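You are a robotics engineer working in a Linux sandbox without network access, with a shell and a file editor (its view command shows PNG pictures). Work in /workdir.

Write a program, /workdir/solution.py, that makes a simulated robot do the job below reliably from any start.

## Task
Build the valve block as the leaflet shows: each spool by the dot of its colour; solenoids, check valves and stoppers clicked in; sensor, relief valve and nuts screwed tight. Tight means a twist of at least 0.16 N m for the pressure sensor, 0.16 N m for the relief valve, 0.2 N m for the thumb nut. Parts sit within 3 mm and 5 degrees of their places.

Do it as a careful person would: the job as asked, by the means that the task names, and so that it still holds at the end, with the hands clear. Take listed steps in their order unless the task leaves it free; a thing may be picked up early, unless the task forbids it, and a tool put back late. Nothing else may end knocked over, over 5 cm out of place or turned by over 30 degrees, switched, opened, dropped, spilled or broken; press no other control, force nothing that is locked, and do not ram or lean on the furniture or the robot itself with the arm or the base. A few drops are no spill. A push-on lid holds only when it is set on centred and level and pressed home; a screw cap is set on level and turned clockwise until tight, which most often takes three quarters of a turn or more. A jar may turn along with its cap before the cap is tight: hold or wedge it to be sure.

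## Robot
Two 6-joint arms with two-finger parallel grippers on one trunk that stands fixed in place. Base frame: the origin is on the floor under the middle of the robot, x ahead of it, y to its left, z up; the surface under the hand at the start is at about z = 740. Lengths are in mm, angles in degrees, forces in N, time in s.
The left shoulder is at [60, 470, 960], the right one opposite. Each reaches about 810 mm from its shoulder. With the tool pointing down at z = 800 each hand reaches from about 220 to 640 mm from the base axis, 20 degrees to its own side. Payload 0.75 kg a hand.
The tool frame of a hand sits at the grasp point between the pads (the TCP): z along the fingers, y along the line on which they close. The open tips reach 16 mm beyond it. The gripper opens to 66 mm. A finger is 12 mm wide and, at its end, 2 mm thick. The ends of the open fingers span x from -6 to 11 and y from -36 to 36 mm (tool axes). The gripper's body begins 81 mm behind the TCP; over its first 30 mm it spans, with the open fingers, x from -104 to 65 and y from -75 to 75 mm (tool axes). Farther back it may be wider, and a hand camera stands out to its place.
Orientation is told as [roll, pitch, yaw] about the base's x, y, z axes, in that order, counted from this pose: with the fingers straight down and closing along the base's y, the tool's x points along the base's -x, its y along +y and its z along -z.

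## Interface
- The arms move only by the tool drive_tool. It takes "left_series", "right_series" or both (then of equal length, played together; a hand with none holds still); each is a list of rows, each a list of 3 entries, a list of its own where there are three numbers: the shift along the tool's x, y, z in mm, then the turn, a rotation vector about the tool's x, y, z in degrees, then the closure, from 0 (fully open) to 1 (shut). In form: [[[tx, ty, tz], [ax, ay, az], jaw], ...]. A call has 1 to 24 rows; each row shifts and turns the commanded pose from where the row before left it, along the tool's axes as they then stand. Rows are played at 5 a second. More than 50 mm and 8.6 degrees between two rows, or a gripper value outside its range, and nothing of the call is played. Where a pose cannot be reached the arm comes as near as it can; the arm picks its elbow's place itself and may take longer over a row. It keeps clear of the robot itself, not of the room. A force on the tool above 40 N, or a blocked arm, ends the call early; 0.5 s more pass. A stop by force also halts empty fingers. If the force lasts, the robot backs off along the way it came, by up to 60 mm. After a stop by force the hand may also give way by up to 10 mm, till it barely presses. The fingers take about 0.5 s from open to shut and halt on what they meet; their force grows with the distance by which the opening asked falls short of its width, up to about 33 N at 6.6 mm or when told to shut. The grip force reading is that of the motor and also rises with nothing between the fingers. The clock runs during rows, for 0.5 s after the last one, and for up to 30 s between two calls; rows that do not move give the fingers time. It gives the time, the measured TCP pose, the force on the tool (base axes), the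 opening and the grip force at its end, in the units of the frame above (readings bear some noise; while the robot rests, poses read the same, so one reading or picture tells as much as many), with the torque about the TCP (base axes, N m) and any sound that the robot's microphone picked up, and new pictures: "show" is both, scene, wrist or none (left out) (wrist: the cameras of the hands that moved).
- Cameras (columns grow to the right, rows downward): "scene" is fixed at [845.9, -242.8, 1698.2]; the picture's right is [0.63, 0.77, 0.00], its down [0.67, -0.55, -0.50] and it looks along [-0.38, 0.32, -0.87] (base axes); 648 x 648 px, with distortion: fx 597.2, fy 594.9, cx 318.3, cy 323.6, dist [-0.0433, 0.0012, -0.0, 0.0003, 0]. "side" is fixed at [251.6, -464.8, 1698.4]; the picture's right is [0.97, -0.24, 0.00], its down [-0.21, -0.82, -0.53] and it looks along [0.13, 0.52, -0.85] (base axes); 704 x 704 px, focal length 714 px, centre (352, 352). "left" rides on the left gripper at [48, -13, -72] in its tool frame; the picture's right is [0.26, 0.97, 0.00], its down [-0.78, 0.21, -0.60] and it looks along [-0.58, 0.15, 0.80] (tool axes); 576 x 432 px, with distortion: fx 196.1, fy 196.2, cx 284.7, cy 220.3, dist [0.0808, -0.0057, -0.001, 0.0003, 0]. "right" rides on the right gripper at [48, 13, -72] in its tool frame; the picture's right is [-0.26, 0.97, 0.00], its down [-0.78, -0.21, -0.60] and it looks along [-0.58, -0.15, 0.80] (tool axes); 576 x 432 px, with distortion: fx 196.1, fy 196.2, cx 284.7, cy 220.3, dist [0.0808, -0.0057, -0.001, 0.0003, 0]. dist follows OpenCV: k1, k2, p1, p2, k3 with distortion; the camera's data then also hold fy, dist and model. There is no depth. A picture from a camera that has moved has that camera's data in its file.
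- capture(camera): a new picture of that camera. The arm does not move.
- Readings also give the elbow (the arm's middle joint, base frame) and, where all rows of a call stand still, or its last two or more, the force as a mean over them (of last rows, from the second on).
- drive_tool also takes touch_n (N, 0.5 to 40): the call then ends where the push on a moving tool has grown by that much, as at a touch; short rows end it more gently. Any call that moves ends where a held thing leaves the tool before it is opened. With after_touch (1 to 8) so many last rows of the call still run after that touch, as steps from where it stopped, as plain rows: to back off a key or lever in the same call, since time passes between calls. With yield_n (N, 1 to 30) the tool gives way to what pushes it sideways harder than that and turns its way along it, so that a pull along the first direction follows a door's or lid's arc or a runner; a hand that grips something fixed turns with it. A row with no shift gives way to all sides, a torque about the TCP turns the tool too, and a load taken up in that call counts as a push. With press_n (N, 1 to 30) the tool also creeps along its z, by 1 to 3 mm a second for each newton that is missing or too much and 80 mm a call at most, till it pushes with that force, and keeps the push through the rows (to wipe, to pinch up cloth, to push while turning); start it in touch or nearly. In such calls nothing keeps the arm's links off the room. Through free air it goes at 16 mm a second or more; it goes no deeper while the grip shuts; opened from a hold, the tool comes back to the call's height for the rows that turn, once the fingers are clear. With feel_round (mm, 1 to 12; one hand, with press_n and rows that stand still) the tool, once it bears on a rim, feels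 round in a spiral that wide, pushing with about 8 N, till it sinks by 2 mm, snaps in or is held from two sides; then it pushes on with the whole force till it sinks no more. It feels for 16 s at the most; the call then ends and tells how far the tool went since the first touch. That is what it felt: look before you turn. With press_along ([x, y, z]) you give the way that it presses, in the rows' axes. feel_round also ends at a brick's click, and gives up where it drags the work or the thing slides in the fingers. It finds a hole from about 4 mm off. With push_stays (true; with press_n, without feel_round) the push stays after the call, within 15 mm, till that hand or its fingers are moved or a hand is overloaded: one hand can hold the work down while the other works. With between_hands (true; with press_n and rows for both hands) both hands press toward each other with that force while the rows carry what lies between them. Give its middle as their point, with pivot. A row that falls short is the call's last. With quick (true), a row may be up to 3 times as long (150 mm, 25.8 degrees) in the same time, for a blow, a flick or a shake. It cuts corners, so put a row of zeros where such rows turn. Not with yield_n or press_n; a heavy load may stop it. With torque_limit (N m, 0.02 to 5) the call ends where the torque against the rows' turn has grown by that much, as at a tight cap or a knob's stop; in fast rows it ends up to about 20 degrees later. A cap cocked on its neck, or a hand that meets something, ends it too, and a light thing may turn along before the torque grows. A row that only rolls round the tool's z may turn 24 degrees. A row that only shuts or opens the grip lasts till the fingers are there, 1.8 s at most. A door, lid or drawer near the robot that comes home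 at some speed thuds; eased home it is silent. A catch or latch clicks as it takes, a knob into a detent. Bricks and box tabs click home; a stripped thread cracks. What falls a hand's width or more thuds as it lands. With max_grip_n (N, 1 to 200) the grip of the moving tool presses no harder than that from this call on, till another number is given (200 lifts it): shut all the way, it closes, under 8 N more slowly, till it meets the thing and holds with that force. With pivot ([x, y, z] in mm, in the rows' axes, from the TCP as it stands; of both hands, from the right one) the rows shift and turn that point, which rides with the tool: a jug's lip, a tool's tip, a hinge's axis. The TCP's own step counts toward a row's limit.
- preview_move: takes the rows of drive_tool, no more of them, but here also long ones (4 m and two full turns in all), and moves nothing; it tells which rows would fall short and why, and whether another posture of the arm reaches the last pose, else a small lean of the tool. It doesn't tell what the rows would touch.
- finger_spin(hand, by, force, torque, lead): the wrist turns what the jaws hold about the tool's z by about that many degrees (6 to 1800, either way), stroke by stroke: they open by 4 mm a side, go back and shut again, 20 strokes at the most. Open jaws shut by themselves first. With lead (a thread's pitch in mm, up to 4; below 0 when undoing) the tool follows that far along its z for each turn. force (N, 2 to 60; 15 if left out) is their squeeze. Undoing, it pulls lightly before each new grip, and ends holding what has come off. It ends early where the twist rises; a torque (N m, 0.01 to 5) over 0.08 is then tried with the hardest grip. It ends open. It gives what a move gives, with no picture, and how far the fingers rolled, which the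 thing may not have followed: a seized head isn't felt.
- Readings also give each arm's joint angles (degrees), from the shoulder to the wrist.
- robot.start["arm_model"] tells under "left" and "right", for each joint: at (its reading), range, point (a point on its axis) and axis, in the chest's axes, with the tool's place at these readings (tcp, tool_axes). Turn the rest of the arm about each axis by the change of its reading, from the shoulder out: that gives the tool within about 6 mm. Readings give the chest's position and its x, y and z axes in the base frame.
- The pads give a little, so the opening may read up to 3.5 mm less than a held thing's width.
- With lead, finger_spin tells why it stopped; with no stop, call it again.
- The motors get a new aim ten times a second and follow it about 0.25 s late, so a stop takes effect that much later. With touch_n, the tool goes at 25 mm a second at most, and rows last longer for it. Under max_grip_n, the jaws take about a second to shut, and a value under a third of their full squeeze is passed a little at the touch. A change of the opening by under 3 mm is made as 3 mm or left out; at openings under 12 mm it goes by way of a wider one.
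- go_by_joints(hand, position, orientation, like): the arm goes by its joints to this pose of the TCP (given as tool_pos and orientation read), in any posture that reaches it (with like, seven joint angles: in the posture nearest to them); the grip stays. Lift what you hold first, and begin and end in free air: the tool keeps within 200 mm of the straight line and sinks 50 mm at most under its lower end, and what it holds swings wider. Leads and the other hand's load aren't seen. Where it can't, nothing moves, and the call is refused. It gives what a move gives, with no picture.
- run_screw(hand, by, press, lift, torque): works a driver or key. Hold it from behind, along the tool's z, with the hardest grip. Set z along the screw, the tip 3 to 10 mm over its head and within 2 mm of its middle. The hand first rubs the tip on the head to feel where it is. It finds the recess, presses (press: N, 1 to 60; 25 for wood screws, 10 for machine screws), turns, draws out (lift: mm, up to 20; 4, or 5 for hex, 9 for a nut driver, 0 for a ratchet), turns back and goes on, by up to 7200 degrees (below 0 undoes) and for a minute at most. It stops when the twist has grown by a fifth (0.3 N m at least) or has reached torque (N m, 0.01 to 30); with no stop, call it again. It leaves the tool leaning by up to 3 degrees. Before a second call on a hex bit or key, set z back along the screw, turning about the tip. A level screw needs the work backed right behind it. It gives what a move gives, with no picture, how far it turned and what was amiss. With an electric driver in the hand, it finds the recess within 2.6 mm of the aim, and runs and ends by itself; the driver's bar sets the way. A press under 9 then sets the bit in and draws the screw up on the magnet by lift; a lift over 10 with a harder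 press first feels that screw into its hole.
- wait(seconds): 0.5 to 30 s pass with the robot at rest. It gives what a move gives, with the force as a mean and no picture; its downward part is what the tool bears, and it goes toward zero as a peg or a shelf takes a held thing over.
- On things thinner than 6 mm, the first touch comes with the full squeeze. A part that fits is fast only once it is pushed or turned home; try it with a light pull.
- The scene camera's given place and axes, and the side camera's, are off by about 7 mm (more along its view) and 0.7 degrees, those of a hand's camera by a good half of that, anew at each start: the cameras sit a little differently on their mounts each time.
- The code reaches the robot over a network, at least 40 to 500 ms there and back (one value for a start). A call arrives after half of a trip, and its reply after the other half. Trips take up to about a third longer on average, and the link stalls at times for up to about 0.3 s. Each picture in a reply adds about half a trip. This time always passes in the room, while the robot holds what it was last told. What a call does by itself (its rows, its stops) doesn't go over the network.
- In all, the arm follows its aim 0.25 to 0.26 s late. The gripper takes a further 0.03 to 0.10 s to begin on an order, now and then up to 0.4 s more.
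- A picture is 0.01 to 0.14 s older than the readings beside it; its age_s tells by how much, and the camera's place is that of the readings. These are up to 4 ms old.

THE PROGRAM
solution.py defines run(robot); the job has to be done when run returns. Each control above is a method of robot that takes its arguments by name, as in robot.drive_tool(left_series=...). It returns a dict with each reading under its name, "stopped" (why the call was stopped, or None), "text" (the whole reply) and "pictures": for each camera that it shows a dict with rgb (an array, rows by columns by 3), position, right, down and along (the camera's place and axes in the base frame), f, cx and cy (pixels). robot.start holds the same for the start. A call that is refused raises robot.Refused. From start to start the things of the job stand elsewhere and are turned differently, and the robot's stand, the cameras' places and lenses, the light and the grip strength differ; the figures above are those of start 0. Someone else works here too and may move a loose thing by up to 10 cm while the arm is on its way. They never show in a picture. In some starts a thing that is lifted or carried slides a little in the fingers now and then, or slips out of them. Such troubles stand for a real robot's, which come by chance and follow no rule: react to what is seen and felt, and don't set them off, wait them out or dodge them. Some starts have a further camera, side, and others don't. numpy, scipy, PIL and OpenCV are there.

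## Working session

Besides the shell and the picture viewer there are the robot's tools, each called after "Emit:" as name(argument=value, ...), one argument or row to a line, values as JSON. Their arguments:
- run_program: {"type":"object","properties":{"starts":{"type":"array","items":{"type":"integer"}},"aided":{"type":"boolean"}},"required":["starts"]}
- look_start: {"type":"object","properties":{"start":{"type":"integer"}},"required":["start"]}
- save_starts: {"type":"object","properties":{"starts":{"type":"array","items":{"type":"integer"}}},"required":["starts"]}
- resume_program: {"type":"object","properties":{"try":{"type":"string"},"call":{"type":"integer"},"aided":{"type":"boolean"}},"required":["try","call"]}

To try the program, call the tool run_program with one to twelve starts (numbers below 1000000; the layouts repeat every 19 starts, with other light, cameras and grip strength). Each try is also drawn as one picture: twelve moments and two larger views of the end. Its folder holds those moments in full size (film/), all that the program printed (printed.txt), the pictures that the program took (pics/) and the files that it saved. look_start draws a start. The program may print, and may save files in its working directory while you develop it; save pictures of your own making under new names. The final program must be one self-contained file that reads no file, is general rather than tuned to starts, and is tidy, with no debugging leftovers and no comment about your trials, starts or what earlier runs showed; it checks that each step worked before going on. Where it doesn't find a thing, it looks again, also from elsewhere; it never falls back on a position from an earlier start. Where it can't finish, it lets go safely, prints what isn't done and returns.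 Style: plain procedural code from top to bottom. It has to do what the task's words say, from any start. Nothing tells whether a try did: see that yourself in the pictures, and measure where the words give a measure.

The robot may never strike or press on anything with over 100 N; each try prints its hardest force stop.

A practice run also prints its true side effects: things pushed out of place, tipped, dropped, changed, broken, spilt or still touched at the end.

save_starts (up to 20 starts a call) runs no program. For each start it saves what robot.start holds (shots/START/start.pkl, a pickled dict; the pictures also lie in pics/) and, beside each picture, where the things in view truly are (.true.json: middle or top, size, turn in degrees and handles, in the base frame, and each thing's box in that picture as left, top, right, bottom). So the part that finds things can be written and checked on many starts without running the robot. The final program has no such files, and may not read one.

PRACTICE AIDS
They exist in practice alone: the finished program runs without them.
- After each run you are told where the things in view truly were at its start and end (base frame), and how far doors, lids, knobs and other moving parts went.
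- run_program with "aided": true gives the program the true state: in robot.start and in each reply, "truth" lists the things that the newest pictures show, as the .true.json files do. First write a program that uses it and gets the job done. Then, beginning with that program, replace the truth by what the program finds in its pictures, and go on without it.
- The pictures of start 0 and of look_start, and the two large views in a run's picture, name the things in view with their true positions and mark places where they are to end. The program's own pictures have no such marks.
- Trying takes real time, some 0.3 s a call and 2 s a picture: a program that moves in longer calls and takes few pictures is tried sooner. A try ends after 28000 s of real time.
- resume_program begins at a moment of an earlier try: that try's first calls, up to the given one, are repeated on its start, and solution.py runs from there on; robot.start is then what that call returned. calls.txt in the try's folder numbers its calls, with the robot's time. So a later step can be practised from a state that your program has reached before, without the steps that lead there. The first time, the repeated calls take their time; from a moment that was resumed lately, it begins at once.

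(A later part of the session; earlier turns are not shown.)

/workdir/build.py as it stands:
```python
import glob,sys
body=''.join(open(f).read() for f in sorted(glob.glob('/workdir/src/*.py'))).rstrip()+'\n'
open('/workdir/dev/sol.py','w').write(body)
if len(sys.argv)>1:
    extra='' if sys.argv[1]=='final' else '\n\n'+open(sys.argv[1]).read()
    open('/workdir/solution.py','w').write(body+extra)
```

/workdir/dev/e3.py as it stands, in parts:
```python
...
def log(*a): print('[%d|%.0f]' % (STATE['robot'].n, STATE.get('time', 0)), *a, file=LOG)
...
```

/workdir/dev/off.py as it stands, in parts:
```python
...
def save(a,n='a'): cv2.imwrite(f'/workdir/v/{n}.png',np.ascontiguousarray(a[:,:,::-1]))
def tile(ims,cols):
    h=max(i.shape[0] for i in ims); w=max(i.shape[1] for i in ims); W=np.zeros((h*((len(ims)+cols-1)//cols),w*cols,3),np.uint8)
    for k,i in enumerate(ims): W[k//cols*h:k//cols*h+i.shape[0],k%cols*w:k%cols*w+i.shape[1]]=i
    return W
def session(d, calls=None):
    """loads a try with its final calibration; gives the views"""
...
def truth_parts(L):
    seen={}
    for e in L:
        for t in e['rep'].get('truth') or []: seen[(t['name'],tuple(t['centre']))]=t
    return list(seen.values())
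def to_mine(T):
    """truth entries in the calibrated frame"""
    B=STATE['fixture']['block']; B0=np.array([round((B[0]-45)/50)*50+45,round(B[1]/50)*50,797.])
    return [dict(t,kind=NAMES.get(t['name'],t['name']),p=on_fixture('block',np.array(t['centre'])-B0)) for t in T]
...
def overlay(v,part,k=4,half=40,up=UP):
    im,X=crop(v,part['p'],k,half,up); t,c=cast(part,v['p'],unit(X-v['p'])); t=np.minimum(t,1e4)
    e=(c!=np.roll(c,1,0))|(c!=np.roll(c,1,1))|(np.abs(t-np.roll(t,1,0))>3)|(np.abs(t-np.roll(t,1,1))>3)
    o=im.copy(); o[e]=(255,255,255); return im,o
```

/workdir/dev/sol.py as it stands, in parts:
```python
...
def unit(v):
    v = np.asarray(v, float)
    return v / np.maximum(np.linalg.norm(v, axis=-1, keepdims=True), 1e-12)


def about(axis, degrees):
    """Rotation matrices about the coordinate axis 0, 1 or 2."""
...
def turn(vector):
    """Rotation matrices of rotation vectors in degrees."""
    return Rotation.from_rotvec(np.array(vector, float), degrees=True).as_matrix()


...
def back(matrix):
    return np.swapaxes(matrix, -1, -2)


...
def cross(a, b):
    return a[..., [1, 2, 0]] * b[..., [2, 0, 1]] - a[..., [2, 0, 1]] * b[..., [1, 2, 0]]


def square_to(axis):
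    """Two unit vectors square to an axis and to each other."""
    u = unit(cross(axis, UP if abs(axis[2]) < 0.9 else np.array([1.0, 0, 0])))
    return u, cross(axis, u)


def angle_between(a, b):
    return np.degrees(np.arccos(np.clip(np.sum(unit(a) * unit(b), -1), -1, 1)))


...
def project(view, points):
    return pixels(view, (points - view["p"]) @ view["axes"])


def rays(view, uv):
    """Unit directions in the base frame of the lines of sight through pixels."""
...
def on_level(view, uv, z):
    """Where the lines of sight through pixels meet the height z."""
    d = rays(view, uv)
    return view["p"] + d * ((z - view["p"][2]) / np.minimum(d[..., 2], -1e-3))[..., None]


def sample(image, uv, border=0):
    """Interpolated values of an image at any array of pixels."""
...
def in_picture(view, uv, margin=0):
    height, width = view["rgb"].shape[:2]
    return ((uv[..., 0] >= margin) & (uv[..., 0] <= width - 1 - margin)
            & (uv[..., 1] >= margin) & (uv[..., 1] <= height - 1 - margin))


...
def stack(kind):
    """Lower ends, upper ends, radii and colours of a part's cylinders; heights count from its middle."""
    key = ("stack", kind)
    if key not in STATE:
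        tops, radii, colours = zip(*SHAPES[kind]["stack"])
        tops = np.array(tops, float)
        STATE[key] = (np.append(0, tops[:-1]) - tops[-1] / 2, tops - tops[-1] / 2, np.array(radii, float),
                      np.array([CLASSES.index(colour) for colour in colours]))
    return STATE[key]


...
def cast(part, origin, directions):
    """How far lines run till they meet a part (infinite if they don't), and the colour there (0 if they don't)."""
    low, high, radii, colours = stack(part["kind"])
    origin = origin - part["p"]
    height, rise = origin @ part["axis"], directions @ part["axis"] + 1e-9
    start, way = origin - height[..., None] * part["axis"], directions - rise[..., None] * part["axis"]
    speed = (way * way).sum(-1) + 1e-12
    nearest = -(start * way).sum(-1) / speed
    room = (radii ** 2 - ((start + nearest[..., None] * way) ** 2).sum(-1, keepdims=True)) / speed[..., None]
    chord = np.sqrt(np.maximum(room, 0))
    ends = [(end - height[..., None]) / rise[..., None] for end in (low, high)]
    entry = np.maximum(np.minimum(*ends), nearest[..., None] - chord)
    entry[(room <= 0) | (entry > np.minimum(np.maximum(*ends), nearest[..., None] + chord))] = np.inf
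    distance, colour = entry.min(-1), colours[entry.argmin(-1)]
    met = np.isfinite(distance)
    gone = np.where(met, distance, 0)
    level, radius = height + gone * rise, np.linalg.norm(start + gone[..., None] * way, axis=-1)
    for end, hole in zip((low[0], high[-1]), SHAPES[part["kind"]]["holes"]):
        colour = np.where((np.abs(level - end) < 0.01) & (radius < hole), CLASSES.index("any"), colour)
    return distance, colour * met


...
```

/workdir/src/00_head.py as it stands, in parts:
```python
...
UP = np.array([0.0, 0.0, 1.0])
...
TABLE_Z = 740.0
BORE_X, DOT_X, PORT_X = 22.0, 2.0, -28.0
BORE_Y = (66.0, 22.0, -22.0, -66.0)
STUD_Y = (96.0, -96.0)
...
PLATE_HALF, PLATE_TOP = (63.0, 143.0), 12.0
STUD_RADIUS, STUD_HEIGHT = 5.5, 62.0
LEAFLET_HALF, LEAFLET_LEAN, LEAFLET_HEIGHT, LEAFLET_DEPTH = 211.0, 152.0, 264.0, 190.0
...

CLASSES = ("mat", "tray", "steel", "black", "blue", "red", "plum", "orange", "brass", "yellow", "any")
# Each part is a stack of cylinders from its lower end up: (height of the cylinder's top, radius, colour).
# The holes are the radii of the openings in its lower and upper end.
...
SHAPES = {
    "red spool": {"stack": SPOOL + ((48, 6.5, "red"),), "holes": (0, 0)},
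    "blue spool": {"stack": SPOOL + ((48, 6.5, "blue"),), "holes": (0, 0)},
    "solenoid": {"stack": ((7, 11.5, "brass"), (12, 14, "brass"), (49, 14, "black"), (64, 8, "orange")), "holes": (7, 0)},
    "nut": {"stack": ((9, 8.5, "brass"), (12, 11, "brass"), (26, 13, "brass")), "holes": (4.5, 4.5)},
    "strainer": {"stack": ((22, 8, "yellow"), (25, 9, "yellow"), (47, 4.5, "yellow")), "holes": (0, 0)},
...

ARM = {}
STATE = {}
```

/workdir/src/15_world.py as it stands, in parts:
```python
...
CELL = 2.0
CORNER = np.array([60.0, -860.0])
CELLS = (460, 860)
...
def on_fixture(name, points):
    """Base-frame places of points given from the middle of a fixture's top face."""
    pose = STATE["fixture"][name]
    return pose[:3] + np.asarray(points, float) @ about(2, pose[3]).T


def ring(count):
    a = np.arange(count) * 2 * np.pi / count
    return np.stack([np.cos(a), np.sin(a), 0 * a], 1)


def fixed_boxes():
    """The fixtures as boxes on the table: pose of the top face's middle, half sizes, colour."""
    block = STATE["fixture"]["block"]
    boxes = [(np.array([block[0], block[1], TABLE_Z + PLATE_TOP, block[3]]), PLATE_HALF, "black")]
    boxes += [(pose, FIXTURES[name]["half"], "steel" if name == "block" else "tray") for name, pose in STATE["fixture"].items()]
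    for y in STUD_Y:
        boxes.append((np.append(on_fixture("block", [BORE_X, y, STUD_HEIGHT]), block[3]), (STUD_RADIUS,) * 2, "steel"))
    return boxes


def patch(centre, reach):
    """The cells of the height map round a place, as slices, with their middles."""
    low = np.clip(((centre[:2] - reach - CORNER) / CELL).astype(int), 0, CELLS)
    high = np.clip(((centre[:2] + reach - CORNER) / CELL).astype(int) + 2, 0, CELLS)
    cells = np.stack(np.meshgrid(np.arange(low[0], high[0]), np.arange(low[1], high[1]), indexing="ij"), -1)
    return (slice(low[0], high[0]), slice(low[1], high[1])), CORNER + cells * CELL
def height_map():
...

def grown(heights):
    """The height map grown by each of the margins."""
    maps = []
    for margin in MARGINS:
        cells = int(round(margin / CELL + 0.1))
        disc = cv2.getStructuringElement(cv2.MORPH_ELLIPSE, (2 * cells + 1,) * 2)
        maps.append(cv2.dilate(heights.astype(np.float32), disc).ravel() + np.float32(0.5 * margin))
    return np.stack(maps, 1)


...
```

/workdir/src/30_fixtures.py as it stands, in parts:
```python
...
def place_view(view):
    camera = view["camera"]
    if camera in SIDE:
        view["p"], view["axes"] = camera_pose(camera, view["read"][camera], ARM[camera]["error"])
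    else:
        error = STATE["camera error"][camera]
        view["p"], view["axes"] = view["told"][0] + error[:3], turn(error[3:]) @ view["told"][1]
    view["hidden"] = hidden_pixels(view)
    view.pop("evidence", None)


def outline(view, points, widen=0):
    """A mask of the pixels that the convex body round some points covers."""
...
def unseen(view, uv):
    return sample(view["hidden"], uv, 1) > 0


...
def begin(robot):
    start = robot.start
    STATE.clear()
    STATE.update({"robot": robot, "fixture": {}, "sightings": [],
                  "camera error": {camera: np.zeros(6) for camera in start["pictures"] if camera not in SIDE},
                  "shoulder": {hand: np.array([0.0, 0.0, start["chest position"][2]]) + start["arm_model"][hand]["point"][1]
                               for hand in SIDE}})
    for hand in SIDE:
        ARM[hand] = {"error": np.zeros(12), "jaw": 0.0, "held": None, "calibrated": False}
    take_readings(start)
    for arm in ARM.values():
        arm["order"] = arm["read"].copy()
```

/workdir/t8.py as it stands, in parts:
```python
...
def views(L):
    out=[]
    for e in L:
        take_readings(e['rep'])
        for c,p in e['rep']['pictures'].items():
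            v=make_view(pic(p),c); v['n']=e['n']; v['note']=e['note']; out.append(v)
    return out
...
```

View /workdir/v/a.png

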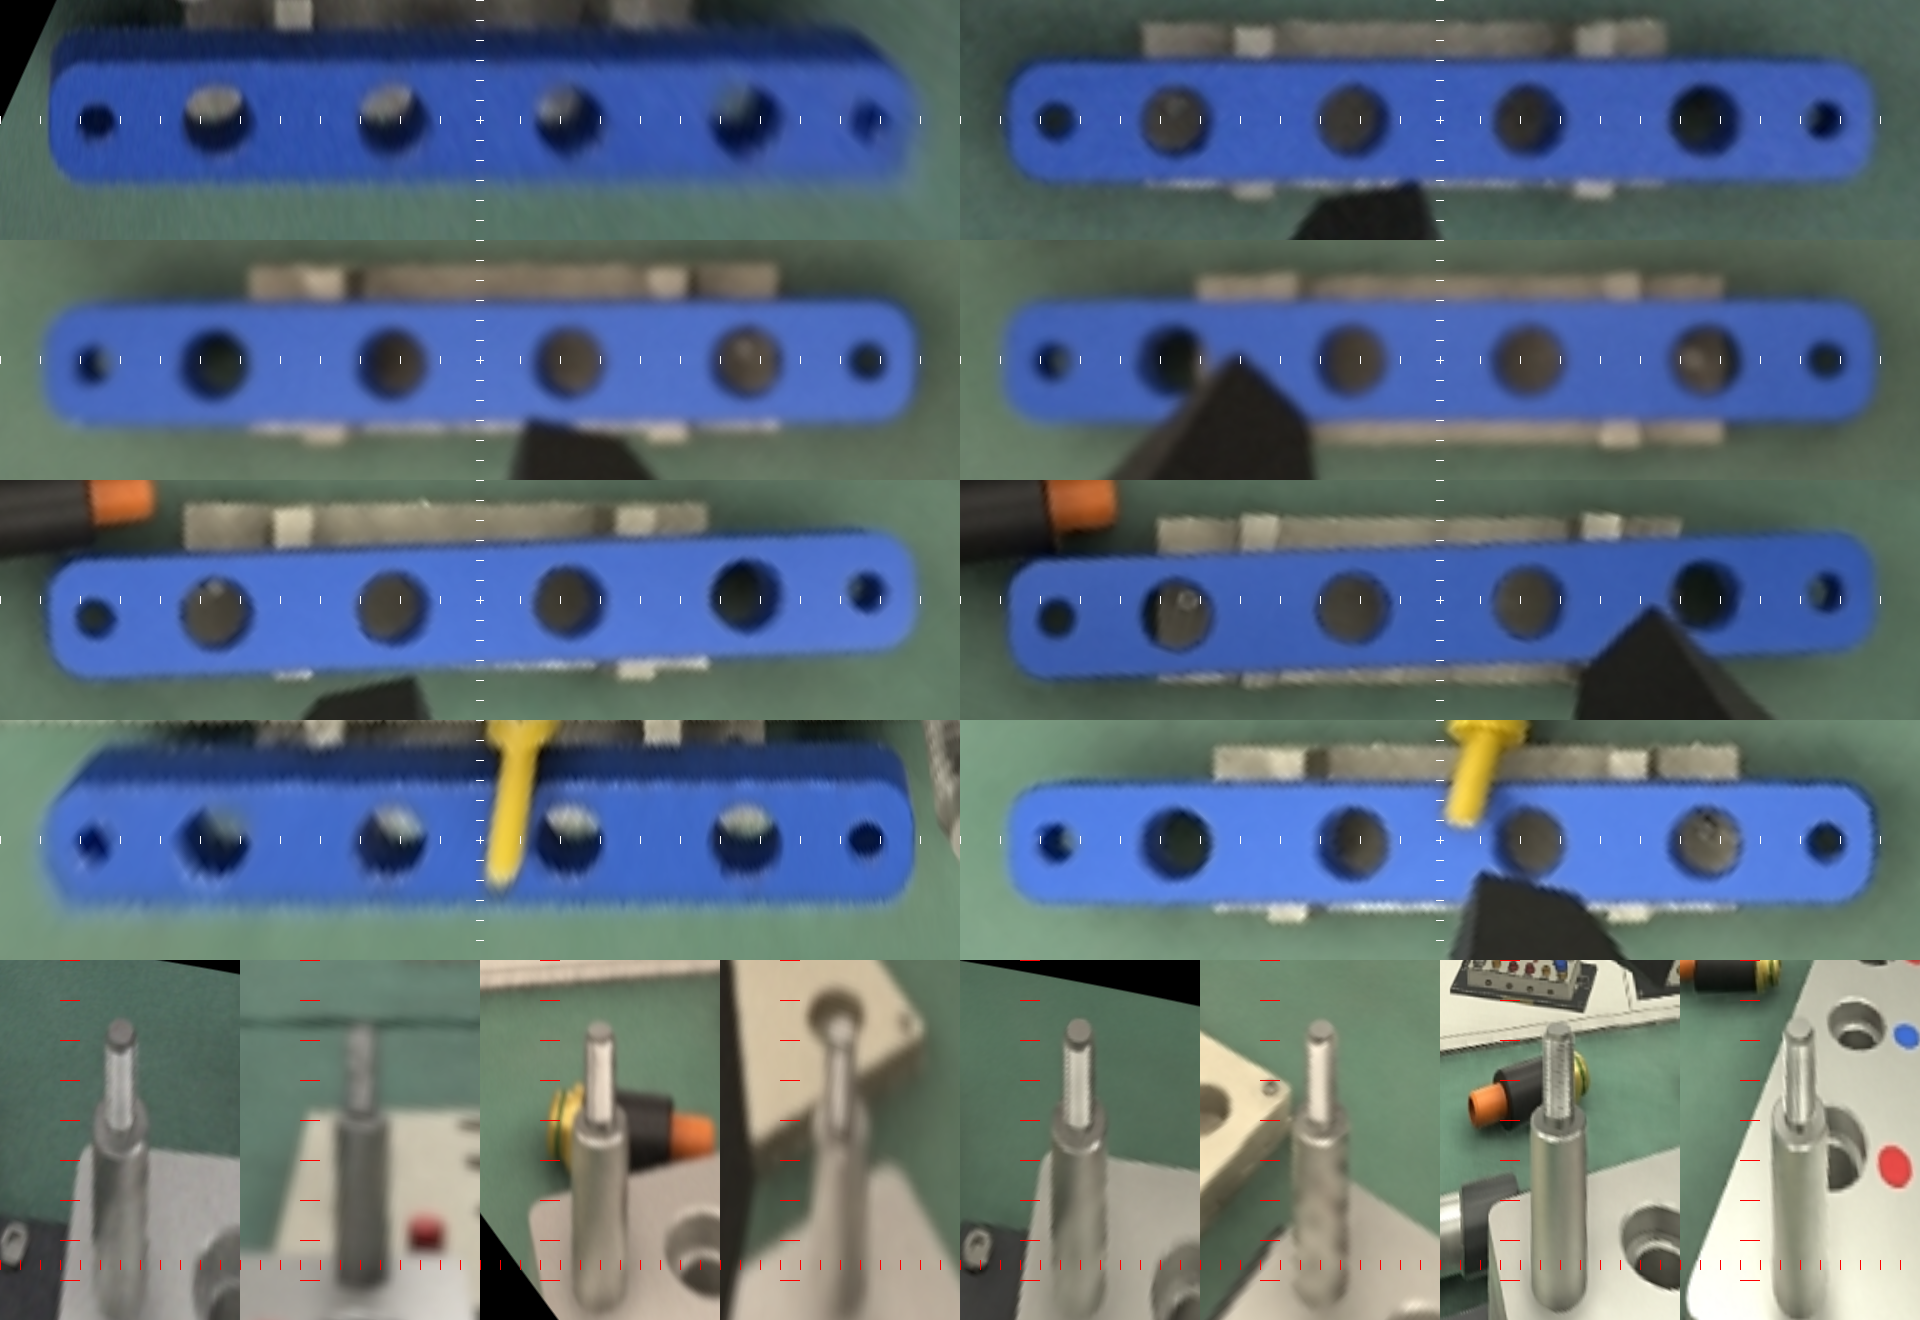

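```bash
cd /workdir && python3 - <<'E'
s=open('src/00_head.py').read()
a=s.index('CLASSES = '); b=s.index('# Each part is a stack')
s=s[:a]+'''# Colours after white balance: middle and spread of log(R/G) and of log(B/G), range of the log brightness.
MAT_RGB = np.array([88.0, 112.0, 104.0])
COLOURS = {
    "mat": (-0.22, 0.045, -0.07, 0.035, 3.9, 5.2), "tray": (0.02, 0.04, -0.07, 0.045, 3.9, 5.6),
    "steel": (-0.04, 0.07, -0.01, 0.04, 4.1, 5.7), "black": (-0.01, 0.07, 0.0, 0.05, 2.0, 4.25),
    "blue": (-0.42, 0.14, 0.6, 0.16, 4.2, 5.6), "red": (0.9, 0.25, 0.04, 0.08, 4.6, 5.5),
    "plum": (0.9, 0.3, 0.04, 0.08, 3.5, 5.0), "orange": (0.55, 0.09, -0.6, 0.17, 4.7, 5.6),
    "brass": (0.11, 0.11, -0.6, 0.22, 4.0, 5.6), "yellow": (0.14, 0.07, -1.0, 0.3, 4.5, 5.6),
}
CLASSES = tuple(COLOURS) + ("any",)
'''+s[b:]
s=s.replace('''    "nut": {''','''    "strap": {"stack": ((216, 15, "blue"),), "holes": (0, 0)},
    "nut": {''')
s=s.replace('''
ARM = {}''','''STRAP_THICKNESS = 8.0
STRAP_HOLES = [(y, 8.8) for y in BORE_Y] + [(y, 4.7) for y in STUD_Y]
COUNTS = {"red spool": 2, "blue spool": 2, "solenoid": 4, "strap": 1, "nut": 2, "strainer": 1, "sensor": 1,
          "relief valve": 1, "check valve": 2, "stopper": 2}

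ARM = {}''')
s=s.replace('STUD_RADIUS, STUD_HEIGHT = 5.5, 62.0','STUD_SHOULDER, STUD_HEIGHT = 39.5, 62.0')
open('src/00_head.py','w').write(s)
s=open('src/15_world.py').read()
s=s.replace('''    for y in STUD_Y:
        boxes.append((np.append(on_fixture("block", [BORE_X, y, STUD_HEIGHT]), block[3]), (STUD_RADIUS,) * 2, "steel"))
    return boxes
''','''    for y in STUD_Y:
        for height, radius in ((STUD_SHOULDER, 6.5), (STUD_HEIGHT, 3.7)):
            boxes.append((np.append(on_fixture("block", [BORE_X, y, height]), block[3]), (radius, radius), "steel"))
    if "rest" in STATE:
        rest = STATE["rest"]
        boxes.append((rest + [0, 0, -9, 0], (21.0, 66.0), "tray"))
        for y in (43, -43):
            boxes.append((rest + np.append(about(2, rest[3]) @ [0, y, 0], 0), (21.0, 5.0), "tray"))
    return boxes
''')
s=s.replace('''def grown(''','''def height_at(heights, points):
    cell = ((points[..., :2] - CORNER) / CELL + 0.5).astype(np.int32)
    return heights[np.clip(cell[..., 0], 0, CELLS[0] - 1), np.clip(cell[..., 1], 0, CELLS[1] - 1)]


def in_sight(heights, points, eye):
    """Tells for each point whether the line to an eye passes over everything in a height map."""
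    way = unit(eye - points)
    line = points[..., None, :] + way[..., None, :] * np.geomspace(8, 400, 24)[:, None]
    return ((line[..., 2] > height_at(heights, line)) | (line[..., 2] > eye[2])).all(-1)


def grown(''')
open('src/15_world.py','w').write(s)
E
cat > src/35_bench.py <<'E'
# ---------------------------------------------------------------- colours and the bench

def bench_grid(step):
    block = STATE["fixture"]["block"]
    xs, ys = np.arange(block[0] - 320, block[0] + 480, step), np.arange(block[1] - 800, block[1] + 800, step)
    return np.stack(np.meshgrid(xs, ys, [TABLE_Z], indexing="ij"), -1)[:, :, 0]


def balance_colours(views):
    """Finds each camera's colour gains from the mat round the block."""
    grid = bench_grid(12).reshape(-1, 3)
    grid = grid[(np.abs(grid[:, :2] - STATE["fixture"]["block"][:2]) < [200, 550]).all(1)]
    for camera in {view["camera"] for view in views}:
        seen = []
        for view in views:
            if view["camera"] == camera:
                uv = project(view, grid)
                seen.append(sample(view["rgb"], uv[in_picture(view, uv, 2) & ~unseen(view, uv)]) + 1.0)
        seen = np.concatenate(seen + [MAT_RGB[None]])
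        green = seen[:, 1] / np.maximum(seen[:, 0], 0.9 * seen[:, 2]) * (seen[:, 1] > 50)
        STATE["gain"][camera] = MAT_RGB / np.median(seen[green >= np.percentile(green, 95) - 0.07], 0)


def likelihoods(view):
    """Log likelihood of each pixel under each colour."""
    if "colour table" not in STATE:
        red, blue, level = np.meshgrid(np.arange(80) * 0.03 - 0.9, np.arange(90) * 0.03 - 1.6, np.arange(32) * 0.1 + 2.5,
                                       indexing="ij")
        STATE["colour table"] = np.array([
            10 * (-np.log(su * sw * (high - low)) - 4 * np.log(1 + (((red - u) / su) ** 2 + ((blue - w) / sw) ** 2) / 6)
                  - 3 * np.log(1 + ((level - np.clip(level, low, high)) / 0.2) ** 2)).ravel()
            for u, su, w, sw, low, high in COLOURS.values()]).round().astype(np.int16)
    smooth = cv2.GaussianBlur(view["rgb"].astype(np.float32), (0, 0), 0.6)
    r, g, b = cv2.split(cv2.log(smooth * STATE["gain"][view["camera"]].astype(np.float32) + 10))
    code = ((np.clip((r - g + 0.915) / 0.03, 0, 79).astype(np.int32) * 90 + np.clip((b - g + 1.615) / 0.03, 0, 89).astype(np.int32)) * 32
            + np.clip((np.maximum(np.maximum(r, g), b) - 2.45) / 0.1, 0, 31).astype(np.int32))
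    return STATE["colour table"].take(code, 1)


def box_points(pose, half):
    edge = np.linspace(-1, 1, 7)
    rim = np.array([(x, y, 0) for x in edge for y in edge if max(abs(x), abs(y)) == 1]) * np.append(half, 0)
    top = pose[:3] + rim @ about(2, pose[3]).T
    return np.vstack([top, top * [1, 1, 0] + UP * TABLE_Z])


def leaflet_points(pose, local):
    return np.append(pose[..., :2], pose[..., :1] * 0 + TABLE_Z, -1)[..., None, :] + local @ back(about(2, pose[..., 2]))


def evidence(view):
    """For each colour, how much more a pixel looks like it than like the bare scene there: -100 to 100."""
    if "evidence" not in view:
        like = likelihoods(view)
        coarse = np.stack(np.meshgrid(*(np.arange(0, size, 4.0) + 1.5 for size in like.shape[:0:-1])), -1)
        spot = on_level(view, coarse, TABLE_Z)[..., :2]
        low, high = STATE["bench"]
        bench = cv2.resize(((spot > low) & (spot < high)).all(-1).astype(np.uint8), like.shape[:0:-1], interpolation=0)
        if "leaflet" in STATE:
            corners = np.array([(x, y * LEAFLET_HALF, z) for y in np.linspace(-1, 1, 7)
                                for x, z in ((0, 0), (LEAFLET_LEAN / 2, LEAFLET_HEIGHT / 2), (LEAFLET_LEAN, LEAFLET_HEIGHT), (LEAFLET_DEPTH, 0))])
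            bench[outline(view, leaflet_points(STATE["leaflet"], corners), 4) > 0] = 0
        ground = {"tray": 1 - bench, "steel": 1 - bench, "black": 1 - bench, "red": 0 * bench, "blue": 0 * bench}
        for pose, half, colour in fixed_boxes():
            covered = outline(view, box_points(pose, half), 2)
            for name in {"tray": ("tray",), "steel": ("steel", "black", "tray"), "black": ("black",)}[colour]:
                ground[name] = ground[name] | covered
        for y in BORE_Y:
            covered = outline(view, on_fixture("block", ring(8) * 6 + [DOT_X, y, 0]), 2)
            ground["red"], ground["blue"] = ground["red"] | covered, ground["blue"] | covered
        bare = np.maximum(like[0], -40)
        for name, covered in ground.items():
            bare = np.where(covered, np.maximum(bare, like[CLASSES.index(name)]), bare)
        rival = np.maximum(like.max(0) - 25, bare)
        view["evidence"] = np.clip(3 * (like - rival), -100, 100).astype(np.int8)
        view["evidence"] = np.concatenate([view["evidence"], np.clip(2 * (like[1:].max(0) - like[0]), -100, 20).astype(np.int8)[None]])
        view["bench"] = bench
    return view["evidence"]


def mat_pixels(view):
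    """1 where a pixel looks like the mat, -1 where it doesn't, 0 where the robot hides it."""
    like = likelihoods(view)
    return np.where(view["hidden"], 0, np.sign(like[0] - like[1:].max(0))).astype(np.float32)


def find_bench(views):
    """Finds the mat's extent, the cells where it was seen bare, and the leaflet's stand."""
    grid, mats = bench_grid(6), [mat_pixels(view) for view in views]
    votes = np.array([sample(mat, project(view, grid)) * (rays(view, project(view, grid))[..., 2] < -0.35) for view, mat in zip(views, mats)])
    bare = (votes > 0.5).sum(0) > 0.3 * (votes < -0.5).sum(0)
    labels, _ = ndimage.label(ndimage.binary_opening(bare, np.ones((4, 4))))
    mat = labels == np.bincount(labels[labels > 0]).argmax()
    rows, columns = (np.nonzero(mat.sum(k) > 0.2 * mat.sum(k).max())[0] for k in (1, 0))
    STATE["bench"] = (grid[rows[0], columns[0], :2], grid[rows[-1], columns[-1], :2])

    across = np.linspace(-1, 1, 9) * (LEAFLET_HALF - 6)
    card = np.array([(h * LEAFLET_LEAN, y, h * LEAFLET_HEIGHT) for h in (0.02, 0.1, 0.5, 0.95) for y in across])
    round_it = np.array([(x, y, 0) for x in (-6, -25) for y in across]
                        + [(x, side * (LEAFLET_HALF + y), 0) for x in (3, 20) for y in (6, 20) for side in (1, -1)])
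    sign = np.append(-np.ones(len(card)), np.ones(len(round_it)))

    def score(poses):
        points = leaflet_points(poses, np.vstack([card, round_it]))
        return sum(sample(mat, project(view, points)) @ sign for view, mat in zip(views, mats))

    block = STATE["fixture"]["block"]
    poses = np.stack(np.meshgrid(block[0] + np.arange(110, 380, 22), block[1] + np.arange(-300, 301, 50), np.arange(-24, 25, 8)), -1)
    poses = poses.reshape(-1, 3)
    random = np.random.default_rng(0)
    for size in (1, 1, 0.5, 0.5, 0.25, 0.15):
        poses = poses[np.argsort(-score(poses))[:6]]
        poses = np.vstack([poses, (poses + random.normal(size=(25, 6, 3)) * [10, 25, 4] * size).reshape(-1, 3)])
    STATE["leaflet"] = poses[score(poses).argmax()]
    STATE["heights"] = height_map()


E
cat > src/40_parts.py <<'E'
# ---------------------------------------------------------------- the shape of the parts

def stack(kind):
    """Lower ends, upper ends, radii and colours of a part's cylinders; heights count from its middle."""
    key = ("stack", kind)
    if key not in STATE:
        tops, radii, colours = zip(*SHAPES[kind]["stack"])
        tops = np.array(tops, float)
        STATE[key] = (np.append(0, tops[:-1]) - tops[-1] / 2, tops - tops[-1] / 2, np.array(radii, float),
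                      np.array([CLASSES.index(colour) for colour in colours]))
    return STATE[key]


def half_length(kind):
    return SHAPES[kind]["stack"][-1][0] / 2


def frames(kind, p, axis, eye):
    """For parts seen from an eye: axes toward the eye (up for the strap), sideways and along, and the angle of view."""
    toward = unit(eye - p) if kind != "strap" else UP
    along = (toward * axis).sum(-1, keepdims=True)
    front = unit(toward - along * axis + 1e-7 * cross(axis, np.array([0.3, 0.5, 0.8])))
    return np.stack([front, cross(axis, front), axis + 0 * front], -2), np.degrees(np.arccos(np.clip(along[..., 0], -1, 1)))


def cast_strap(part, origin, directions):
    frame = frames("strap", part["p"], part["axis"], None)[0]
    start, way = (origin - part["p"]) @ frame.T, directions @ frame.T + 1e-9
    distance = (np.linspace(-0.5, 0.5, 7) * STRAP_THICKNESS - start[..., :1]) / way[..., :1]
    side, along = (np.abs(start[..., k, None] + distance * way[..., k, None]) for k in (1, 2))
    solid = np.hypot(np.maximum(side - 4, 0), np.maximum(along - 97, 0)) < 11
    for y, radius in STRAP_HOLES:
        solid &= np.hypot(side, along - y) > radius
    distance = np.where(solid, distance, np.inf).min(-1)
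    return distance, CLASSES.index("blue") * np.isfinite(distance)


def cast(part, origin, directions):
    """How far lines run till they meet a part (infinite if they don't), and the colour there (0 if they don't)."""
    if part["kind"] == "strap":
        return cast_strap(part, origin, directions)
    low, high, radii, colours = stack(part["kind"])
    origin = origin - part["p"]
    height, rise = origin @ part["axis"], directions @ part["axis"] + 1e-9
    start, way = origin - height[..., None] * part["axis"], directions - rise[..., None] * part["axis"]
    speed = (way * way).sum(-1) + 1e-12
    nearest = -(start * way).sum(-1) / speed
    room = (radii ** 2 - ((start + nearest[..., None] * way) ** 2).sum(-1, keepdims=True)) / speed[..., None]
    chord = np.sqrt(np.maximum(room, 0))
    ends = [(end - height[..., None]) / rise[..., None] for end in (low, high)]
    entry = np.maximum(np.minimum(*ends), nearest[..., None] - chord)
    entry[(room <= 0) | (entry > np.minimum(np.maximum(*ends), nearest[..., None] + chord))] = np.inf
    distance, colour = entry.min(-1), colours[entry.argmin(-1)]
    met = np.isfinite(distance)
    gone = np.where(met, distance, 0)
    level, radius = height + gone * rise, np.linalg.norm(start + gone[..., None] * way, axis=-1)
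    for end, hole in zip((low[0], high[-1]), SHAPES[part["kind"]]["holes"]):
        colour = np.where((np.abs(level - end) < 0.01) & (radius < hole), CLASSES.index("any"), colour)
    return distance, colour * met


def rims(kind):
    """Points on the sharp edges of a part, in its own frame, and the edges' directions there."""
    key = ("rims", kind)
    if key not in STATE:
        points, tangents = [], []
        if kind == "strap":
            circle = ring(20)[:, [2, 0, 1]]
            flat = [circle * radius + UP * y for y, radius in STRAP_HOLES] + [circle * 11 + np.sign(circle.round(6)) * [0, 4, 97]]
            flat += [np.array([(0, 15 * side, z) for z in np.arange(-90, 91, 7.5)]) for side in (1, -1)]
            ways = [cross(np.array([1.0, 0, 0]), circle)] * (len(flat) - 2) + [UP + 0 * flat[-1]] * 2
            points = [line + [x * STRAP_THICKNESS, 0, 0] for line in flat for x in (0.5, -0.5)]
            tangents = [way for way in ways for _ in range(2)]
        else:
            low, high, radii, _ = stack(kind)
            circles = {(round(z, 2), r) for ends in (low, high) for z, r in zip(ends, radii)}
            for z, r in sorted(circles | set(zip((low[0], high[-1]), SHAPES[kind]["holes"]))):
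                circle = ring(2 * int(r * 1.2))
                points.append(circle * r + UP * z)
                tangents.append(cross(UP, circle))
        STATE[key] = np.concatenate(points), np.concatenate(tangents)
    return STATE[key]


def hull_points(part):
    return part["p"] + rims(part["kind"])[0] @ frames(part["kind"], part["p"], part["axis"], part["p"] + UP)[0]


def template(kind):
    """Points spread over the face that a part shows from each angle of view, with their colours and the area of each."""
    key = ("template", kind)
    if key not in STATE:
        part, size, rows = {"kind": kind, "p": np.zeros(3), "axis": UP}, half_length(kind) + 10, []
        spread = (np.arange(2400)[:, None] * [0.7548777, 0.5698403] % 1 * 2 - 1) * [16, size]
        for angle in np.arange(0, 181, 10) if kind != "strap" else [90]:
            toward = about(1, angle) @ UP
            aims = spread @ np.array([[0, 1, 0], cross(toward, np.array([0.0, 1, 0]))])
            if kind == "strap":
                aims = aims[np.isfinite(cast({**part, "axis": np.array([1.0, 0, 0])}, aims[:, ::-1] + UP * 50, -UP)[0])]
                points, colour = aims + [STRAP_THICKNESS / 2, 0, 0], np.full(len(aims), CLASSES.index("blue"))
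            else:
                distance, colour = cast(part, toward * 220, unit(aims - toward * 220))
                points = toward * 220 + unit(aims - toward * 220)[colour > 0] * distance[colour > 0, None]
                colour = colour[colour > 0]
            take = np.arange(110) % len(points)
            rows.append((points[take], colour[take], 64 * size * len(points) / len(spread) / len(take)))
        STATE[key] = [np.array(column * (19 // len(rows))) for column in zip(*rows)]
    return STATE[key]


def part_edges(part, view):
    """Points on a part's outline and on the borders between its colours: place, pixel, normal, colours in and out."""
    frame = frames(part["kind"], part["p"], part["axis"], view["p"])[0]
    away = (view["p"] - part["p"]) @ frame[0]
    points, tangents = ([a] for a in rims(part["kind"]))
    for low, high, radius, _ in zip(*stack(part["kind"])):
        for side in (1, -1) if away > radius and part["kind"] != "strap" else ():
            z = np.arange(low + 1.2, high - 0.5, 2.5)[:, None]
            points.append(np.array([radius / away, side * np.sqrt(1 - (radius / away) ** 2), 0]) * radius + UP * z)
            tangents.append(UP + 0 * z)
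    points, tangents = part["p"] + np.concatenate(points) @ frame, np.concatenate(tangents) @ frame
    line = points - view["p"]
    across = unit(cross(line, tangents))
    reach, colour = cast(part, view["p"], unit(line + np.array([-0.15, 0.15, -1.3, 1.3])[:, None, None] * across))
    keep = ((reach[:2].min(0) > np.linalg.norm(line, axis=1) - 1.5) & (colour[0] != colour[1])
            & (colour[:2] == colour[2:]).all(0))
    flip = (reach[3] < reach[2]) ^ (colour[:2] == CLASSES.index("any")).any(0) & (colour[:2] > 0).all(0) & False
    flip = np.where((colour[:2] == CLASSES.index("any")).any(0) & (colour[:2] > 0).all(0), colour[0] == CLASSES.index("any"), reach[3] < reach[2])
    points, tangents, across, colour, flip = points[keep], tangents[keep], across[keep], colour[:2, keep], flip[keep]
    uv, ahead, beside = project(view, points + 0.1 * np.array([0 * across, tangents, np.where(flip[:, None], -across, across)]))
    normal = unit((ahead - uv)[:, ::-1] * [1, -1])
    normal *= np.sign(((beside - uv) * normal).sum(1, keepdims=True))
    return (points, uv, normal) + tuple(np.where(flip, colour[::-1], colour))


# ---------------------------------------------------------------- finding the parts

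def pixel_index(view, uv):
    """Flat indices of the pixels nearest to places in a picture."""
    height, width = view["rgb"].shape[:2]
    return (np.clip(uv[..., 1] + 0.5, 0, height - 1).astype(np.int32) * width
            + np.clip(uv[..., 0] + 0.5, 0, width - 1).astype(np.int32))


def part_pixels(view, part):
    points = hull_points(part)
    along = (points - part["p"]) @ part["axis"]
    if part["kind"] == "strap":
        return outline(view, points, 1)
    mask = 0
    for low, high, radius, _ in zip(*stack(part["kind"])):
        thin = np.linalg.norm(points - part["p"] - along[:, None] * part["axis"], axis=1) < radius + 0.1
        mask = mask | outline(view, points[thin & (along > low - 0.1) & (along < high + 0.1)], 1)
    return mask


def free_pixels(view, others):
    """The pixels that are taken neither by the robot nor by the other parts."""
    taken = view["hidden"].copy()
    taken[[0, -1]] = taken[:, [0, -1]] = 1
    for part in others:
        if in_picture(view, project(view, part["p"]), -150):
            taken |= part_pixels(view, part)
    view["free"] = taken == 0
    return view


def match(kind, p, axis, views):
    """For many poses of a part: the area that the views show in its colours, and the area that they could show."""
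    points, colours, areas = template(kind)
    shown = possible = 0
    for view in views:
        frame, angle = frames(kind, p, axis, view["p"])
        row = np.round(angle / 10).astype(int)
        world = (p[:, None] + points[row] @ frame).astype(np.float32)
        index = pixel_index(view, project(view, world))
        free = view["free"].ravel()[index] & (world[..., 2] > height_at(STATE["heights"], world) - 1)
        value = evidence(view).reshape(len(CLASSES), -1)[colours[row], index]
        plain = np.isin(colours[row], [CLASSES.index("steel"), CLASSES.index("any")])
        weight = free * np.where(plain, 0.4, 1.0) * areas[row, None]
        shown, possible = shown + (weight * value).sum(1) / 100, possible + weight.sum(1)
    return shown / len(views), possible / len(views)


def gap_below(kind, p, axis):
    """How far parts in these poses float above the table and fixtures; negative where they sink into them."""
    if kind == "strap":
        under = p[:, None] + axis[:, None] * np.arange(-100, 101, 8.0)[:, None] - UP * STRAP_THICKNESS / 2
    else:
        low, high, radii, _ = stack(kind)
        down = unit(axis * axis[:, 2:] - UP + 1e-6)
        along = np.linspace(low, high, 3).T
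        under = p[:, None, None] + axis[:, None, None] * along[..., None] + down[:, None, None] * radii[:, None, None]
        under = under.reshape(len(p), -1, 3)
    return (under[..., 2] - height_at(STATE["heights"], under)).min(1)


def oddness(kind, p, axis):
    """How unlikely it is that parts rest in these poses, from 0 up."""
    gap = gap_below(kind, p, axis)
    pocket = (axis[:, 2] > 0.98) & (height_at(STATE["heights"], p) > TABLE_Z + 14)
    gap = np.where(pocket & (gap < 0), np.minimum(gap + 14, 0), gap)
    tilt = np.degrees(np.arccos(np.clip(np.abs(axis[:, 2]), 0, 1)))
    return (np.minimum(np.abs(gap) / 25, 1.5) + np.minimum(np.minimum(tilt, 90 - tilt) / 150, 0.1)
            + 0.05 * (axis[:, 2] < -0.5))


def best_views(views, p, count):
    """The views that show a place best."""
    around, rated = p + np.vstack([ring(4) * 9, UP * 8]), []
    for k, view in enumerate(views):
        uv = project(view, around)
        if in_picture(view, uv, 2).any() and view["time"] >= stirred(p):
            seen = (in_picture(view, uv, 2) & ~unseen(view, uv) & in_sight(STATE["heights"], around, view["p"])).mean()
            if seen > 0.5:
                rated.append((np.linalg.norm(view["p"] - p) / view["f"][0] / seen ** 3, k))
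    return [views[k] for coarse, k in sorted(rated)[:count] if coarse < 3.2]


def stirred(p):
    """The last time at which things are known to have moved near a place."""
    return max([time for place, time in STATE["stirred"] if np.linalg.norm(place[:2] - p[:2]) < 45], default=-1.0)


def climb(kind, p, axis, views, sizes):
    """Random search from the best of some poses of a part. Gives the part with its merit."""
    random, area = np.random.default_rng(0), template(kind)[2].mean() * 110
    turning = 150 / half_length(kind)
    for size in tuple(sizes) + (0,):
        shown, possible = match(kind, p, axis, views)
        merit = shown - 0.5 * area * oddness(kind, p, axis)
        best = np.argsort(-merit)[:3]
        if size:
            p, axis = np.repeat(p[best], 14, 0), np.repeat(axis[best], 14, 0)
            jump = random.normal(size=(2, len(p), 3)) * size * (np.arange(len(p)) % 14 > 0)[:, None]
            jump[:, 1::2, 2] = 0
            jump[1, 1::2] *= np.abs(axis[1::2, 2:]) < 0.99
            p, axis = p + jump[0] * 2.5, unit(axis + jump[1] * np.radians(turning))
    k = best[0]
    return {"kind": kind, "p": p[k], "axis": axis[k], "merit": merit[k], "share": merit[k] / max(possible[k], 0.3 * area)}


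def guesses(kind, colour, view, pixel):
    """Poses of a part in which its piece of some colour lies behind a pixel."""
    low, high, radii, colours = stack(kind)
    along = np.average((low + high) / 2, weights=(high - low) * radii * (colours == colour))
    axes = np.vstack([UP, -UP, ring(16), unit(ring(10) + UP * 0.7)]) if kind != "strap" else ring(72)[:36]
    ray = rays(view, pixel)
    places = view["p"] + ray * ((TABLE_Z + np.arange(4, 100, 4.0) - view["p"][2]) / min(ray[2], -0.05))[:, None]
    p, axes = (places[:, None] - along * axes).reshape(-1, 3), np.tile(axes, (len(places), 1))
    if kind == "strap":
        p, axes = (p + axes * np.arange(-60, 61, 15.0)[:, None, None]).reshape(-1, 3), np.tile(axes, (9, 1))
    likely = oddness(kind, p, axes) < 0.24
    return p[likely], axes[likely]


def blobs(view, kinds):
    """Patches of the parts' colours that nothing explains yet: fineness, colour, pixel, place on the bench."""
    found, strength = [], evidence(view)
    for name in ("blue", "plum", "orange", "brass", "black"):
        kin = [CLASSES.index(n) for n in {"plum": ("plum", "red"), "brass": ("brass", "yellow")}.get(name, (name,))]
        if not any(np.isin(stack(kind)[3], kin).any() for kind in kinds):
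            continue
        mask = cv2.morphologyEx(((strength[kin].max(0) > 60) & view["free"] & (view["bench"] > 0)).astype(np.uint8),
                                cv2.MORPH_OPEN, np.ones((3, 3)))
        _, _, stats, middles = cv2.connectedComponentsWithStats(mask)
        if len(stats) > 1:
            places = on_level(view, middles[1:], TABLE_Z + 18)
            scale = np.linalg.norm(places - view["p"], axis=1) / view["f"][0]
            area = stats[1:, 4] * scale ** 2
            for k in np.nonzero((area > (150 if name == "black" else 35)) & (scale < 2.6) & ((area < 2500) | (name == "blue")))[0]:
                found.append((scale[k], kin, middles[k + 1], places[k], area[k]))
    return found


def find_parts(fresh, views, known, wanted):
    """Finds further parts of the wanted kinds (so many of each) among the unexplained patches of the fresh views."""
    wanted, found, seeds, tried, candidates = dict(wanted), [], [], [], []
    for view in views:
        evidence(free_pixels(view, known))
    kinds = [kind for kind, count in wanted.items() if count > 0]
    for view in fresh:
        seeds += [(view,) + blob for blob in blobs(view, kinds)]
    for view, _, kin, pixel, place, area in sorted(seeds, key=lambda seed: seed[1]):
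        ray = rays(view, pixel)
        if any(kin == other and np.linalg.norm(cross(spot - view["p"], ray)) < reach for other, spot, reach in tried):
            continue
        near = [view] + [other for other in best_views(views, place, 5) if other is not view][:4]
        options = []
        for kind in kinds:
            colours = [colour for colour in kin if colour in stack(kind)[3]]
            if colours and (area > 600 if kind == "strap" else area < 2500):
                p, axes = guesses(kind, colours[0], view, pixel)
                if len(p):
                    options.append(climb(kind, p, axes, near[:3], (1,)))
        options.sort(key=lambda part: -part["merit"])
        for part in options[:3]:
            if part["share"] > 0.05 and part["merit"] > 0.4 * options[0]["merit"]:
                near = best_views(views, part["p"], 5) or [view]
                part = climb(part["kind"], part["p"][None], part["axis"][None], near, (1.5, 1, 0.7, 0.5, 0.3))
                candidates.append({**part, "views": near})
                if part["share"] > 0.55 and part["merit"] >= options[0]["merit"] * 0.9:
                    for low, high, radius, colour in zip(*stack(part["kind"])):
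                        if colour in kin:
                            tried += [(kin, part["p"] + part["axis"] * z, 0.7 * radius) for z in np.arange(low + 2, high, 6)]
    while candidates:
        part = max(candidates, key=lambda part: part["merit"] * min(part["share"], 1) * (len(part["views"]) > 1 or 0.6))
        candidates = [other for other in candidates if other is not part]
        if part["share"] < 0.25 or wanted[part["kind"]] < 1 or any(overlap(part, other) for other in known + found):
            continue
        wanted[part["kind"]] -= 1
        found.append(part)
        for view in views:
            if in_picture(view, project(view, part["p"]), -150):
                view["free"] &= part_pixels(view, part) == 0
        for other in candidates:
            if np.linalg.norm(other["p"] - part["p"]) < half_length(part["kind"]) + 80:
                other.update(climb(other["kind"], other["p"][None], other["axis"][None], other["views"], ()))
    return found


def overlap(one, other):
    """Whether the cores of two parts run through each other."""
    cores = [part["p"] + part["axis"] * np.linspace(-1, 1, 15)[:, None] * (half_length(part["kind"]) - 6) for part in (one, other)]
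    return np.linalg.norm(cores[0][:, None] - cores[1], axis=2).min() < 8


def found_edges(part, view, reach):
    """The edges of a part that a view shows: point, pixel found, normal and weight."""
    points, uv, normal, inner, outer = part_edges(part, view)
    offsets = np.arange(-reach - 2, reach + 2.01, 0.5)
    line = uv[:, None] + normal[:, None] * offsets[:, None]
    index, strength = pixel_index(view, line), evidence(view).reshape(len(CLASSES), -1)
    inside = (strength[inner[:, None], index] - strength[outer[:, None], index] * (outer > 0)[:, None]) / 100.0
    step = ndimage.convolve1d(inside, [-1, -1, -1, -1, 0, 1, 1, 1, 1], axis=1)[:, 4:-4] / 4
    colour = np.sqrt(sample(view["rgb"], line).astype(np.float32))
    slope = np.linalg.norm(ndimage.gaussian_filter1d(colour, 1.2, axis=1, order=1), axis=2)[:, 4:-4]
    value = slope * np.clip(step, 0, 1) * view["free"].ravel()[index][:, 4:-4]
    k = np.clip(value.argmax(1), 1, value.shape[1] - 2)
    a, b, c = (value[np.arange(len(k)), k + d] for d in (-1, 0, 1))
    offset = offsets[k + 4] + np.clip(0.25 * (a - c) / np.minimum(a - 2 * b + c, -1e-6), -0.5, 0.5)
    free = np.take_along_axis(view["free"].ravel()[index], k[:, None] + [1, 4, 7], 1).all(1)
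    good = ((b >= np.maximum(a, c)) & (b > 0.05) & free & (points[:, 2] > height_at(STATE["heights"], points) - 0.5)
            & in_sight(STATE["heights"], points + UP, view["p"]))
    return points[good], (uv + normal * offset[:, None])[good], normal[good], np.minimum(b[good] / 0.3, 1)


def fit_part(part, views, reaches, prior):
    """Moves a part onto its edges in the views. The prior gives further misses for trial places and axes."""
    p, axis, steps = part["p"], part["axis"], np.vstack([np.zeros(5), np.eye(5) * 0.01])
    for reach in reaches:
        scales = [np.linalg.norm(view["p"] - p) / view["f"][0] for view in views]
        edges = [found_edges({**part, "p": p, "axis": axis}, view, np.ceil(max(reach / scale, 1.5)))
                 for view, scale in zip(views, scales)]
        across, x = np.array(square_to(axis)), np.zeros(5)
        for _ in range(3):
            tried = x + steps
            turns = turn(tried[:, 3:] @ across)
            misses = [prior(p + tried[:, :3], turns @ axis)]
            weights = [np.ones(misses[0].shape[1])]
            for view, scale, (points, found, normal, weight) in zip(views, scales, edges):
                moved = p + tried[:, None, :3] + (points - p) @ back(turns)
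                misses.append(((project(view, moved) - found) * normal).sum(2) * scale)
                weights.append(weight / (1 + (misses[-1][0] / max(0.25 * reach, 0.5 * scale)) ** 2)
                               * 25 / max(weight.sum(), 25) / (0.2 + 0.6 * scale) ** 2)
            miss, weight = np.hstack(misses), np.concatenate(weights)
            slope = (miss[1:] - miss[0]).T / 0.01
            information = slope.T @ (slope * weight[:, None]) + np.diag([0.02] * 3 + [0.004] * 2)
            x = x - np.linalg.solve(information, slope.T @ (weight * miss[0]))
        p, axis = p + x[:3], turn(x[3:] @ across) @ axis
    return {**part, "p": p, "axis": axis, "scatter": np.linalg.inv(information)}


def refine(part, views):
    """The exact pose of a resting part. One that nearly stands or lies level is taken to do so."""
    kind = part["kind"]

    def resting(weight, level):
        def prior(p, axis):
            tilt = np.degrees(axis[:, :2] if abs(axis[0, 2]) > 0.7 else axis[:, 2:])
            gap = gap_below(kind, p[:1], axis[:1]) + p[:, 2] - p[0, 2]
            return np.column_stack([tilt * level, gap * weight * (abs(gap[0]) < 5)])
        return prior

    part = fit_part(part, views, (4, 2.5, 1.5), resting(0.4, 0.03))
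    tilt = angle_between(part["axis"], UP)
    if min(tilt, abs(tilt - 90), 180 - tilt) < min(110 / half_length(kind), 8):
        part = fit_part(part, views, (1.5,), resting(0.7, 2.0))
    shown, possible = match(kind, part["p"][None], part["axis"][None], views)
    return {**part, "share": shown[0] / max(possible[0], 1.0), "seen": possible[0] / (template(kind)[2].mean() * 110)}


E
sed -i '/ & False$/d' src/40_parts.py
sed -i 's/STATE.update({"robot": robot, "fixture": {}, "sightings": \[\],/STATE.update({"robot": robot, "fixture": {}, "sightings": [], "gain": {}, "stirred": [],/' src/30_fixtures.py
python3 build.py; cat > t18.py <<'E'
from dev.off import *
def ax(yaw,tilt): return about(2,yaw)@about(1,tilt)@UP
def prepare(s):
    V,L=session(f'runs/006_start{s}'); V=V[4:]; STATE['gain']={}; STATE['stirred']=[]
    if s==7: STATE['fixture']['short tray'][:3]=on_fixture('block',[45,275,-40])
    balance_colours(V); find_bench(V); return V,L
def detect(V):
    strap=find_parts(V,V,[],{'strap':1})
    strap=[refine(p,[free_pixels(v,[]) for v in p['views']]) for p in strap]
    if strap:
        STATE['rest']=np.append(strap[0]['p']-UP*4,STATE['fixture']['block'][3]); STATE['heights']=height_map()
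        for v in V: v.pop('evidence',None)
    P=strap+find_parts(V,V,strap,{**COUNTS,'strap':0})
    return [refine(p,[free_pixels(v,[o for o in P if o is not p]) for v in p['views']]) for p in P]
if __name__=='__main__':
  for s in map(int,sys.argv[1:]):
    t0=time.time(); V,L=prepare(s); t1=time.time(); P=detect(V); t2=time.time()
    B=STATE['fixture']['block']; print('START',s,'bench',STATE['bench'][0]-B[:2],STATE['bench'][1]-B[:2],'leaflet',STATE['leaflet']-[B[0],B[1],0],'t %.1f %.1f'%(t1-t0,t2-t1),len(P))
    T=to_mine(truth_parts(L)); out=[]
    for p in P:
        c=[t for t in T if t['kind']==p['kind'] and np.linalg.norm(t['p']-p['p'])<20]
        if c:
            t=c[0]; T=[x for x in T if x is not t]; a=angle_between(p['axis'],ax(t['yaw'],t['tilt'] if t['kind']!='strap' else 90)); a=min(a,180-a) if t['tilt']>40 and t['tilt']<140 or t['kind']=='strap' else a
            out.append('%s %.2f/%d %s %.0f'%(p['kind'][:6],p['share'],len(p['views']),(p['p']-t['p']).round().astype(int).tolist(),a))
        else: out.append('NEW %s %.2f/%d %s tilt %.0f'%(p['kind'],p['share'],len(p['views']),p['p'].round().tolist(),angle_between(p['axis'],UP)))
    print(' | '.join(out)); print('   missed',[(t['kind'],t['p'].round().tolist(),t['tilt']) for t in T])
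    pickle.dump([{k:v for k,v in p.items() if k!='views'} for p in P],open(f'runs/006_start{s}/parts.pkl','wb'))
    save(tile([overlay(p['views'][0],p,3,40)[1] for p in P],6),f'p{s}')
E
python3 t18.py 0
```

```text
START 0 bench [-224. -698.] [478. 796.] leaflet [213.63 -32.54   3.25] t 2.2 18.8 17
strap 0.75/5 [0, 0, 1] 0 | soleno 0.51/5 [1, 0, 2] 2 | soleno 0.52/5 [0, 0, 1] 6 | NEW relief valve 0.66/5 [526.0, -148.0, 775.0] tilt 0 | soleno 0.48/5 [0, 1, 2] 1 | nut 0.72/5 [0, 0, 2] 0 | nut 0.70/5 [-1, 0, -8] 167 | soleno 0.44/5 [0, 1, 0] 4 | NEW sensor 0.42/5 [629.0, -259.0, 753.0] tilt 91 | stoppe 0.59/5 [1, 0, -1] 180 | stoppe 0.61/5 [-1, 0, -1] 180 | check  0.59/5 [0, 0, 2] 9 | check  0.55/5 [-1, 0, 2] 3 | blue s 0.53/5 [-1, 0, 2] 0 | red sp 0.47/5 [0, 0, 1] 0 | red sp 0.38/5 [-1, 1, 1] 0 | blue s 0.23/5 [0, 0, 0] 0
   missed [('strainer', [557.0, 140.0, 763.0], 0)]
```

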